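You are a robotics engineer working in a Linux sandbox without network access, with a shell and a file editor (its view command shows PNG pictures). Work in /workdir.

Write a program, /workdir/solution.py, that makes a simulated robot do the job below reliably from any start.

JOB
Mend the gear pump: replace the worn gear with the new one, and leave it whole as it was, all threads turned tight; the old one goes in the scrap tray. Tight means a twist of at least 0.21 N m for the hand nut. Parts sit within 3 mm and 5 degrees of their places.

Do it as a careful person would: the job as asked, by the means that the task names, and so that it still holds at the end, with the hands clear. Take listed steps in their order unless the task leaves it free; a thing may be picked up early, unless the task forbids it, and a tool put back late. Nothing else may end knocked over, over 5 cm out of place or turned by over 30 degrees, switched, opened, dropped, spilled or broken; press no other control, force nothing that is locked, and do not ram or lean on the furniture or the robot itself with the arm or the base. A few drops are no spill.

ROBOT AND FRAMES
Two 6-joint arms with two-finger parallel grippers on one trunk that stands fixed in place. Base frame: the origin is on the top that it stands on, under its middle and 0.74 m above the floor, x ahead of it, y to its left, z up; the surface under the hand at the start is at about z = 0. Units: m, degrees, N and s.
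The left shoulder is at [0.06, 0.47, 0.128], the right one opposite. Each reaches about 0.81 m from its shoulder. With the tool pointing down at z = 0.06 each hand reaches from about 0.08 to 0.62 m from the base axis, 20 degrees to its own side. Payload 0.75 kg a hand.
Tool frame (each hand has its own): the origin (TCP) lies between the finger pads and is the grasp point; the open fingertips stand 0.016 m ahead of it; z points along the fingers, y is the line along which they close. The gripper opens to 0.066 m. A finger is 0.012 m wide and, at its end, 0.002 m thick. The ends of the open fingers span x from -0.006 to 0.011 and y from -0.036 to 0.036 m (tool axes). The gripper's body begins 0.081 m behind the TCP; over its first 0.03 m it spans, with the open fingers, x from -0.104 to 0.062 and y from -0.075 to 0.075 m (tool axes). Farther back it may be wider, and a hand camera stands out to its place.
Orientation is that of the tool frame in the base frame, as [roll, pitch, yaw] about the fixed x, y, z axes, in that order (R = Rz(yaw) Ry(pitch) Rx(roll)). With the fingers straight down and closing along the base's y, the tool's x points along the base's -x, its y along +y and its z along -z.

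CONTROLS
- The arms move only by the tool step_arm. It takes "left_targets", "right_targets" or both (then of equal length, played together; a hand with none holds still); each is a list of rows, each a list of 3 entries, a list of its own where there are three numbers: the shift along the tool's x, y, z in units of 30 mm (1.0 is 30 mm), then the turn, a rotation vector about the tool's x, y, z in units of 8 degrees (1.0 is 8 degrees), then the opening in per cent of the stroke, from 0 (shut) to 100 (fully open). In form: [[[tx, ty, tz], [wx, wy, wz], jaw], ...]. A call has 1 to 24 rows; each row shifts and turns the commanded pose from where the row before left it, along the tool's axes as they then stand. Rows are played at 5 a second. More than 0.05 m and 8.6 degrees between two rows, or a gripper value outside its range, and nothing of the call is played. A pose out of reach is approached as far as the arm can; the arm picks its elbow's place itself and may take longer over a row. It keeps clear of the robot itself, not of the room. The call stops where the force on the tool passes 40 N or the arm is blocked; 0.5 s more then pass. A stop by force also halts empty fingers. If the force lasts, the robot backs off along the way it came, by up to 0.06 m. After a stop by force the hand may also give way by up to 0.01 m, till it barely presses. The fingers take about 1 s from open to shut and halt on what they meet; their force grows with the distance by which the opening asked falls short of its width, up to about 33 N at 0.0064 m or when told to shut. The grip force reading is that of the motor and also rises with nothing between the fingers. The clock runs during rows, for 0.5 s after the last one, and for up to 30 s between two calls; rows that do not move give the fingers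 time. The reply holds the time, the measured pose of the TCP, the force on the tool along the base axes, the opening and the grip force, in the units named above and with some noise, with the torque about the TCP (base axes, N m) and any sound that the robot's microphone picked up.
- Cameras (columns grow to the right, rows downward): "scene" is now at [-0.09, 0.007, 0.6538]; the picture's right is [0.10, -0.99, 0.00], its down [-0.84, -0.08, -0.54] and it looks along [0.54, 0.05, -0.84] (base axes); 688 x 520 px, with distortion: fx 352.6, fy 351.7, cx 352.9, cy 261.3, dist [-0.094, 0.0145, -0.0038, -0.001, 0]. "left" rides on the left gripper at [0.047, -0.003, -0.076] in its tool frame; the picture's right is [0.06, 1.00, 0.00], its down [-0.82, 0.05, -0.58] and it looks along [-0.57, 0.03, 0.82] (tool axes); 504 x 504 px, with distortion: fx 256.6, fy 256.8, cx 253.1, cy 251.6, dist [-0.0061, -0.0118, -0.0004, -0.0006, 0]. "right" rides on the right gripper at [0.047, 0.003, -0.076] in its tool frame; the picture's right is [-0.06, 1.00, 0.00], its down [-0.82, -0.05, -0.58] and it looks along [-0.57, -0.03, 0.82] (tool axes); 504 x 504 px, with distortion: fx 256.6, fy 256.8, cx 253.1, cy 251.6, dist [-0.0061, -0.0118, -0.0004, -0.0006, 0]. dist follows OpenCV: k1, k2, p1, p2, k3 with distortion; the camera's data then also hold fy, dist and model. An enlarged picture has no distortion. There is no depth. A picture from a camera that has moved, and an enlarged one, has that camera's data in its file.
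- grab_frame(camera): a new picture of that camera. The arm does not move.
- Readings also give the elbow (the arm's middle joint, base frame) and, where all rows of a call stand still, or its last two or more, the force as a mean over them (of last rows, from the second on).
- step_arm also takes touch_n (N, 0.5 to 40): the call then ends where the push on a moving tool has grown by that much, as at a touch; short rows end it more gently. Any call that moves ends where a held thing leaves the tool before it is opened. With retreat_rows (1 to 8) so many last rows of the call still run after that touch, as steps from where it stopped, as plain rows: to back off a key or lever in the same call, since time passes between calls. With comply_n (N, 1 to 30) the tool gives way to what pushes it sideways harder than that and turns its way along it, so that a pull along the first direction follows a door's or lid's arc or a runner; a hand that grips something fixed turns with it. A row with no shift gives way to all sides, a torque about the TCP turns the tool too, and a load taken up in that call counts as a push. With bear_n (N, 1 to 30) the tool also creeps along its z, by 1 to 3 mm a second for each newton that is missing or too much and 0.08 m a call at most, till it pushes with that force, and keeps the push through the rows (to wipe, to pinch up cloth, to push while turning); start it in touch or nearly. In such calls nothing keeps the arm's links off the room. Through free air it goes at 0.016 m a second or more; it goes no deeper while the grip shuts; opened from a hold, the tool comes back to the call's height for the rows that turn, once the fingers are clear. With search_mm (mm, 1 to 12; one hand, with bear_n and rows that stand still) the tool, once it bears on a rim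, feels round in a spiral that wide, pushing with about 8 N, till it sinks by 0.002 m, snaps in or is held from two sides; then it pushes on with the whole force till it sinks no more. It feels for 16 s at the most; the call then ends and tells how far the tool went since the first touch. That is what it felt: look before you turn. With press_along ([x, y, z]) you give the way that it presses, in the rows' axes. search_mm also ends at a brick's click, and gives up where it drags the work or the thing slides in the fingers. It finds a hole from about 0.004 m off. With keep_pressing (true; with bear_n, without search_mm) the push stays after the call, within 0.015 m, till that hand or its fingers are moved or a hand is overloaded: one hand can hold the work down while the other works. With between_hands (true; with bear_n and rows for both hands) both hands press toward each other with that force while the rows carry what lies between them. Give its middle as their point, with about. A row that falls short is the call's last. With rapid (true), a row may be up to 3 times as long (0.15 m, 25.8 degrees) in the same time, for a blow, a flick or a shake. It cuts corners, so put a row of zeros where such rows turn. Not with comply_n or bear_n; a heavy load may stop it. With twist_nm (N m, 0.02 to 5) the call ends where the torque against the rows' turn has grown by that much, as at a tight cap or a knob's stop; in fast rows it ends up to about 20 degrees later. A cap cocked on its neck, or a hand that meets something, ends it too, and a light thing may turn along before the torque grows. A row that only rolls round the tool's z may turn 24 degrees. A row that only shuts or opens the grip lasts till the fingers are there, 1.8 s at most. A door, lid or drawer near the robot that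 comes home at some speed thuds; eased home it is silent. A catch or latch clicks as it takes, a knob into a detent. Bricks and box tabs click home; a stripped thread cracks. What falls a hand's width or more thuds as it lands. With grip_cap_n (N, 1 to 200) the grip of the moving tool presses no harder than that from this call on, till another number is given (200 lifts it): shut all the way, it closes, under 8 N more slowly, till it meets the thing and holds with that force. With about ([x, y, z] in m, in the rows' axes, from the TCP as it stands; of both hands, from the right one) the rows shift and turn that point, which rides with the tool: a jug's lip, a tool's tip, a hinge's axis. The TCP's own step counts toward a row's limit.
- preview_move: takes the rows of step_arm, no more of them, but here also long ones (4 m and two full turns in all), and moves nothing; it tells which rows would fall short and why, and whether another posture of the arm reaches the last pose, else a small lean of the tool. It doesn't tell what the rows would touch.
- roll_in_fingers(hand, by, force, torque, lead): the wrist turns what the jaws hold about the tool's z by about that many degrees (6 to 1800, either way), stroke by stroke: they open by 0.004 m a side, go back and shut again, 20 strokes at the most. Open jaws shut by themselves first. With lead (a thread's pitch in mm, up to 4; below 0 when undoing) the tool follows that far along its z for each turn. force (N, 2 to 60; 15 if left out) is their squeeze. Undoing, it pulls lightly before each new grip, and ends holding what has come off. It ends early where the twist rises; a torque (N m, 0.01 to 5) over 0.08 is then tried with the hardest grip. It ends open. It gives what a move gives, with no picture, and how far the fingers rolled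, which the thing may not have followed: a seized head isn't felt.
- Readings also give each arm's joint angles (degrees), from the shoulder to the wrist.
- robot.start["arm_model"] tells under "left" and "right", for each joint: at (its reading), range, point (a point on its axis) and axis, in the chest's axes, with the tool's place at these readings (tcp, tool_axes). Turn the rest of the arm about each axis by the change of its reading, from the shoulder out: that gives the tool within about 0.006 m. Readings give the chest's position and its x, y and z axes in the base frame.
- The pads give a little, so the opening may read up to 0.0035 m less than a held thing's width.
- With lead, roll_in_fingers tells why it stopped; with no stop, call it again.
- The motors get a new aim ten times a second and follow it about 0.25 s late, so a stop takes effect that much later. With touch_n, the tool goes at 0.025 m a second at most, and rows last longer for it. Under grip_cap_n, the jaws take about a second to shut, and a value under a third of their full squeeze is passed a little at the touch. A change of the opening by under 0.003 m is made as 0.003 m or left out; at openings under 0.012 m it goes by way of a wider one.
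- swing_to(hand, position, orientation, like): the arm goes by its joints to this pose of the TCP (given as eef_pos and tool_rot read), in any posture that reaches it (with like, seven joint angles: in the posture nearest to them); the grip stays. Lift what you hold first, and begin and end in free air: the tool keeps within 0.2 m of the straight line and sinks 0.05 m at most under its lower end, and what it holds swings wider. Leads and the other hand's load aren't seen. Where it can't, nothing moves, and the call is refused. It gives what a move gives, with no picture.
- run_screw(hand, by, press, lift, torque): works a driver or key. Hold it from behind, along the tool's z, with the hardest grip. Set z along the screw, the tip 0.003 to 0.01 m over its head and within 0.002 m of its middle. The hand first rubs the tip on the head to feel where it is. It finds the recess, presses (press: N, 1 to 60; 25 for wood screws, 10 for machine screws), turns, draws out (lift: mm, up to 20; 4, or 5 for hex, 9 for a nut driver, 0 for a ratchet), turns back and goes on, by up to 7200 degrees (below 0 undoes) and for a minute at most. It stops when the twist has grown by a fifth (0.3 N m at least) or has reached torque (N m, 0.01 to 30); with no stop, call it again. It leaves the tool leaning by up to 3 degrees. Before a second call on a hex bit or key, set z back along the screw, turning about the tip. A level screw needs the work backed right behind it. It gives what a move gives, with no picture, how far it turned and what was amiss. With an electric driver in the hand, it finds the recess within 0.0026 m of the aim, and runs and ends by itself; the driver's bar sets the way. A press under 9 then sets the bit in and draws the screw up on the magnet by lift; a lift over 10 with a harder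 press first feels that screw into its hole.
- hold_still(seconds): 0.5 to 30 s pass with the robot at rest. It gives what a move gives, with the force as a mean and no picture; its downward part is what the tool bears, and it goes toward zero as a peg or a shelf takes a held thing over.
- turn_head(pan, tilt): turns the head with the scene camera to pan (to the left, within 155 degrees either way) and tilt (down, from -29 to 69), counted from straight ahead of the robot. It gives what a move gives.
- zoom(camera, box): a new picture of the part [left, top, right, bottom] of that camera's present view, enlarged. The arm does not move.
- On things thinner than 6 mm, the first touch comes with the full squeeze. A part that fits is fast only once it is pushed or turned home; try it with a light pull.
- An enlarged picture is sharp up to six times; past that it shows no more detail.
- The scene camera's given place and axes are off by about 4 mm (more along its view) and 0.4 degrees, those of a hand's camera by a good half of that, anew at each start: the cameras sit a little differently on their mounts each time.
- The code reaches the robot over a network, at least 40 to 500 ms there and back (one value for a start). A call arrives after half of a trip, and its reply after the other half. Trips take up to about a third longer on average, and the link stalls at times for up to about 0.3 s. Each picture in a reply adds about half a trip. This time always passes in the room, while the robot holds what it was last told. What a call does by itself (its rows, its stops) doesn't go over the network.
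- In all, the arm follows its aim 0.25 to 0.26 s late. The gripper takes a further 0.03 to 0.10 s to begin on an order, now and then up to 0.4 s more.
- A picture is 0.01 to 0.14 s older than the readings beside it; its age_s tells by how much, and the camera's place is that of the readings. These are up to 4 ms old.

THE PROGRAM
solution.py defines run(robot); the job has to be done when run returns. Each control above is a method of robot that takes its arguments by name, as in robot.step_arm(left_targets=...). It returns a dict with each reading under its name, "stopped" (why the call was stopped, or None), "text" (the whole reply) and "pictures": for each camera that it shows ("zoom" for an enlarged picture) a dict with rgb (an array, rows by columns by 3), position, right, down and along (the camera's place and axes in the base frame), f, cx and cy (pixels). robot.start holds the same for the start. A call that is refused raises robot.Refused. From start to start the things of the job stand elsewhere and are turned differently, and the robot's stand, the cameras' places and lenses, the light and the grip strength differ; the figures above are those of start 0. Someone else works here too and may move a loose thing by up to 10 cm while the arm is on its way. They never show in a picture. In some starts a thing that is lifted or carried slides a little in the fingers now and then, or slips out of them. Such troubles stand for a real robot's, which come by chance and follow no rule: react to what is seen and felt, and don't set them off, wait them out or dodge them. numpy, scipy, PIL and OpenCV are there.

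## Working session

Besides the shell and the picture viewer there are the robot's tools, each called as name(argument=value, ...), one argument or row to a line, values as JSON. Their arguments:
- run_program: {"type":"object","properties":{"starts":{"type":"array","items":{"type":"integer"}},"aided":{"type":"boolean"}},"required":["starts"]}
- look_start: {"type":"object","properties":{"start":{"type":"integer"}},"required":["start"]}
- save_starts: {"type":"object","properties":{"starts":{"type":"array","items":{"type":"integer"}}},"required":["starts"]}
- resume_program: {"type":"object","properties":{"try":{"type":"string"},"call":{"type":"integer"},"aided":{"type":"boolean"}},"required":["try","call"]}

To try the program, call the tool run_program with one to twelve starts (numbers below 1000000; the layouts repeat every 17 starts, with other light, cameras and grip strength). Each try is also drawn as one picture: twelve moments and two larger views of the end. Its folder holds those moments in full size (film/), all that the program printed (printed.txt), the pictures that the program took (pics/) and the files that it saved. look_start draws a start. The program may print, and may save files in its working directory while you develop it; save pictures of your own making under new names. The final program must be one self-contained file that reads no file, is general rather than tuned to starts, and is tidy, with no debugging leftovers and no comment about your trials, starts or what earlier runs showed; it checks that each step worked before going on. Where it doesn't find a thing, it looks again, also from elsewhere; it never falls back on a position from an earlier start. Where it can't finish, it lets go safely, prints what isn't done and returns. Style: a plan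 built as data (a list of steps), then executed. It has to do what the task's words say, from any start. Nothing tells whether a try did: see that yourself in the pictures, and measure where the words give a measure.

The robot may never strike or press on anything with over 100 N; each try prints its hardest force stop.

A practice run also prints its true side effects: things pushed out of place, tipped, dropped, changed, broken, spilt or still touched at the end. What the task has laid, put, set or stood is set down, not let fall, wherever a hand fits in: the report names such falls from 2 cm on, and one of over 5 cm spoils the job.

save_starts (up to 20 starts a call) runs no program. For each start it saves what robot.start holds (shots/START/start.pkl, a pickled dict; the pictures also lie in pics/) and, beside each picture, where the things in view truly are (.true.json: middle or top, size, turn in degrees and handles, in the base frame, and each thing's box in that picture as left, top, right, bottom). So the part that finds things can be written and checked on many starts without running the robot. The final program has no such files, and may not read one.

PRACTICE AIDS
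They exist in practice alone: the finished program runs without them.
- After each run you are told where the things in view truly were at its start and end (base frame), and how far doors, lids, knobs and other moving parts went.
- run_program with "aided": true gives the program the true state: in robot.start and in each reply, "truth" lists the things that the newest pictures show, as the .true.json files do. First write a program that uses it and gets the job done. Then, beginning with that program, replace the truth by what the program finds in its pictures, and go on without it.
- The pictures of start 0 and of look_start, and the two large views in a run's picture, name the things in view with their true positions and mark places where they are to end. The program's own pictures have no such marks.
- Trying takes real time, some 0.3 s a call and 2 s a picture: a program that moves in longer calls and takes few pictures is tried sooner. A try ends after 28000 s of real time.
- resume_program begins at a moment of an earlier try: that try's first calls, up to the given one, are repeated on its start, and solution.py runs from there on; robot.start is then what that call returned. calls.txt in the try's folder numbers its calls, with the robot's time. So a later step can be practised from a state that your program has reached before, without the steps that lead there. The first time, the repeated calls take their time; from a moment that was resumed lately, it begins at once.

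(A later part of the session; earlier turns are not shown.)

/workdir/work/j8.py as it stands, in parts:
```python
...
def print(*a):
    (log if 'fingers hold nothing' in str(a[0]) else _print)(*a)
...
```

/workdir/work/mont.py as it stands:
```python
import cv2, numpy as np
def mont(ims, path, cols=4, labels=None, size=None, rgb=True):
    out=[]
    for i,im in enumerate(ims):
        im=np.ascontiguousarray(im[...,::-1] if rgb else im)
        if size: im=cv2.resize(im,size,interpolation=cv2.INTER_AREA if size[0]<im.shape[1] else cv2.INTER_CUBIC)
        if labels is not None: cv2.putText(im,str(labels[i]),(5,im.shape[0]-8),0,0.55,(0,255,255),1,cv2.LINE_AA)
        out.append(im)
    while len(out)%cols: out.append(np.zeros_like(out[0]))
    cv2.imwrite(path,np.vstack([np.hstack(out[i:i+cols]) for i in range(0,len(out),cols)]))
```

View /workdir/runs/039_start101/film.png

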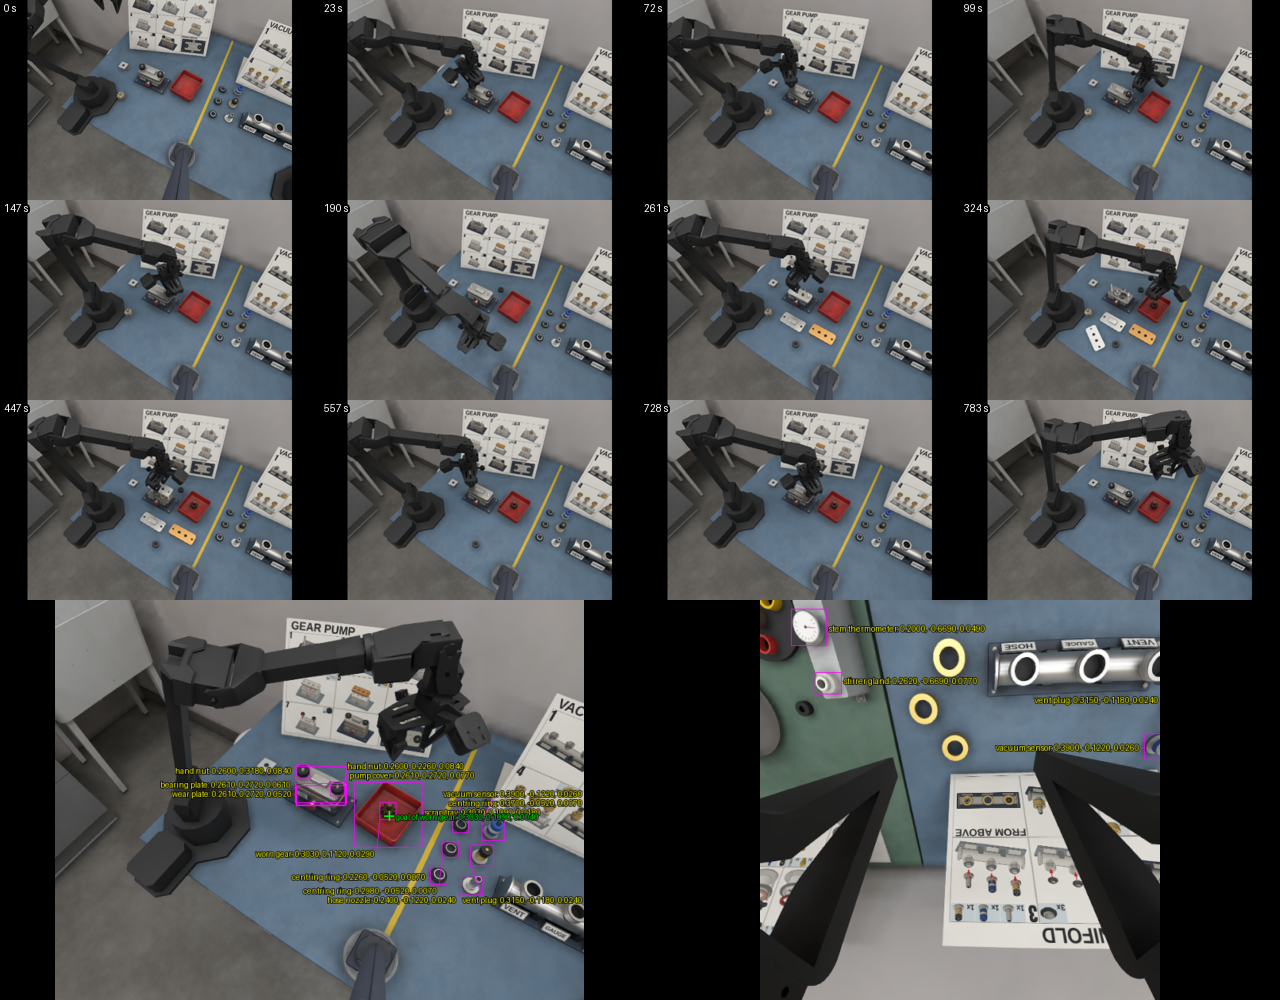

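```bash
cd /workdir && cmp solution.py work/sol_039.py && echo same && ls runs | tail -15 && cat runs/039_start101/printed.txt | head -80 && ls runs/039_start101/pics | grep png | tr '\n' ' ' && cat work/t64.py
```

```text
same
037_start94
037_start95
038_start70
039_start100
039_start101
039_start102
039_start103
039_start104
039_start105
039_start106
039_start107
039_start96
039_start97
039_start98
039_start99
put in the new gear: a part is no longer where it was
put in the new gear: stopped in row 2 (left hand): the force on the tool passed its limit at 40 N (the readings are from after the stop); the commanded pose is now the measured one
The pump is mended.
000_left.png 000_right.png 000_scene.png 003_scene.png 004_zoom.png 005_zoom.png 006_zoom.png 007_zoom.png 008_zoom.png 011_zoom.png 012_left.png 014_zoom.png 015_zoom.png 018_zoom.png 019_zoom.png 050_zoom.png 051_zoom.png 054_zoom.png 067_zoom.png 070_zoom.png 071_zoom.png 073_zoom.png 074_zoom.png 102_zoom.png 103_zoom.png 106_zoom.png 113_zoom.png 116_zoom.png 117_zoom.png 119_zoom.png 120_zoom.png 125_zoom.png 126_zoom.png 128_zoom.png 136_zoom.png 138_zoom.png 139_zoom.png 141_zoom.png 142_zoom.png 147_zoom.png 148_zoom.png 150_zoom.png 158_zoom.png 162_zoom.png 163_zoom.png 165_zoom.png 166_zoom.png 171_zoom.png 172_zoom.png 175_zoom.png 182_zoom.png 184_zoom.png 185_zoom.png 187_zoom.png 188_zoom.png 189_zoom.png 191_zoom.png 192_zoom.png 194_zoom.png 195_zoom.png 199_zoom.png 202_zoom.png 204_zoom.png 216_zoom.png 218_zoom.png 220_zoom.png 222_zoom.png 226_zoom.png 227_zoom.png 230_zoom.png 233_zoom.png 241_zoom.png 244_zoom.png 249_zoom.png 250_zoom.png 251_zoom.png 254_zoom.png 255_zoom.png 262_zoom.png 265_zoom.png 269_zoom.png 271_zoom.png 272_zoom.png 273_zoom.png 276_zoom.png 277_zoom.png 283_zoom.png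 285_zoom.png 289_zoom.png 290_zoom.png 292_zoom.png 294_zoom.png 298_zoom.png 300_zoom.png 301_zoom.png 304_zoom.png 305_zoom.png 310_zoom.png 312_zoom.png 315_zoom.png 316_zoom.png 318_zoom.png 320_zoom.png 324_zoom.png 328_zoom.png 329_zoom.png 332_zoom.png 333_zoom.png 336_zoom.png 338_zoom.png 341_zoom.png 342_zoom.png 344_zoom.png 346_zoom.png 353_zoom.png 355_zoom.png 356_zoom.png 359_zoom.png 360_zoom.png 363_zoom.png 365_zoom.png 368_zoom.png 369_zoom.png 371_zoom.png 373_zoom.png 380_zoom.png 382_zoom.png 383_zoom.png 386_zoom.png 387_zoom.png 389_zoom.png 391_zoom.png 394_zoom.png 395_zoom.png 397_zoom.png 398_zoom.png 434_zoom.png 435_zoom.png 437_zoom.png 439_zoom.png 445_zoom.png 449_zoom.png 450_zoom.png 453_zoom.png 454_zoom.png 459_zoom.png 461_zoom.png 464_zoom.png 465_zoom.png 467_zoom.png 468_zoom.png 500_zoom.png 501_zoom.png 503_zoom.png 504_zoom.png 506_zoom.png 507_zoom.png 518_zoom.png 519_zoom.png 521_zoom.png 523_zoom.png from mont import mont
import cv2,glob,os
N=sorted(glob.glob('runs/034_start79/pics/*.png'))
print([os.path.basename(n)[:8] for n in N[-30:]])
sel=N[-16:]
mont([cv2.imread(n)[:,:,::-1] for n in sel],'work/a.png',4,[os.path.basename(n) for n in sel],(380,380))
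```

```bash
cd /workdir && sed -n 185,260p runs/039_start101/calls.txt | cut -c1-220
```

```text
185 327.2 s zoom
186 332.1 s step_arm
187 332.2 s zoom
188 335.5 s step_arm
189 335.6 s zoom
190 337.6 s step_arm
191 339.4 s step_arm
192 341.1 s step_arm
193 341.3 s zoom
194 341.8 s zoom
195 345.0 s step_arm
196 345.1 s zoom
197 350.6 s step_arm
198 352.9 s step_arm
199 353.1 s zoom
200 355.7 s step_arm
201 357.0 s step_arm
202 357.9 s swing_to
203 359.3 s step_arm
204 361.6 s step_arm
205 364.6 s step_arm
206 364.7 s zoom
207 369.7 s step_arm
208 372.0 s step_arm
209 372.1 s zoom
210 373.4 s step_arm
211 375.8 s step_arm
212 377.9 s step_arm
213 379.4 s step_arm
214 379.5 s zoom
215 380.1 s zoom
216 381.0 s zoom
217 386.1 s step_arm
218 386.2 s zoom
219 386.8 s zoom
220 388.8 s step_arm
221 391.7 s step_arm
222 392.5 s swing_to
223 394.2 s step_arm
224 395.8 s step_arm
225 399.2 s step_arm
226 399.3 s zoom
227 402.1 s step_arm
228 402.2 s zoom
229 404.2 s step_arm
230 405.9 s step_arm
231 407.3 s step_arm
232 407.4 s zoom
233 410.7 s step_arm
234 410.8 s zoom
235 411.2 s zoom
236 411.5 s zoom
237 413.6 s step_arm
238 414.9 s step_arm
239 415.0 s zoom
240 415.3 s zoom
241 416.5 s step_arm
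242 417.3 s step_arm
243 418.2 s step_arm
244 419.0 s step_arm
245 420.5 s step_arm
246 420.7 s zoom
247 422.8 s step_arm
248 423.0 s zoom
249 424.8 s step_arm
250 426.2 s step_arm
251 426.3 s zoom
252 426.6 s zoom
253 430.5 s step_arm
254 430.6 s zoom
255 434.0 s step_arm
256 434.2 s zoom
257 436.0 s step_arm
258 438.1 s step_arm
259 439.8 s step_arm
260 439.9 s zoom
```

```bash
cd /workdir && cat > work/t70.py <<'EOF'
from mont import mont
import cv2,glob,os
N=sorted(glob.glob('runs/039_start101/pics/*.png'))
sel=[n for n in N if 184<=int(os.path.basename(n)[:3])<=312]
print(len(sel))
a=sel[:24]; b=sel[24:48]
mont([cv2.imread(n)[:,:,::-1] for n in a],'work/a.png',6,[os.path.basename(n) for n in a],(300,300))
mont([cv2.imread(n)[:,:,::-1] for n in b],'work/b.png',6,[os.path.basename(n) for n in b],(300,300))
EOF
work/py work/t70.py; ls runs/039_start101; sed -n 1,5p runs/039_start101/calls.txt
```

```text
48
calls.txt
film
film.png
pics
printed.txt
solution.py
1 0.8 s swing_to
2 2.0 s turn_head
3 2.2 s grab_frame
4 2.4 s zoom
5 2.9 s zoom
```

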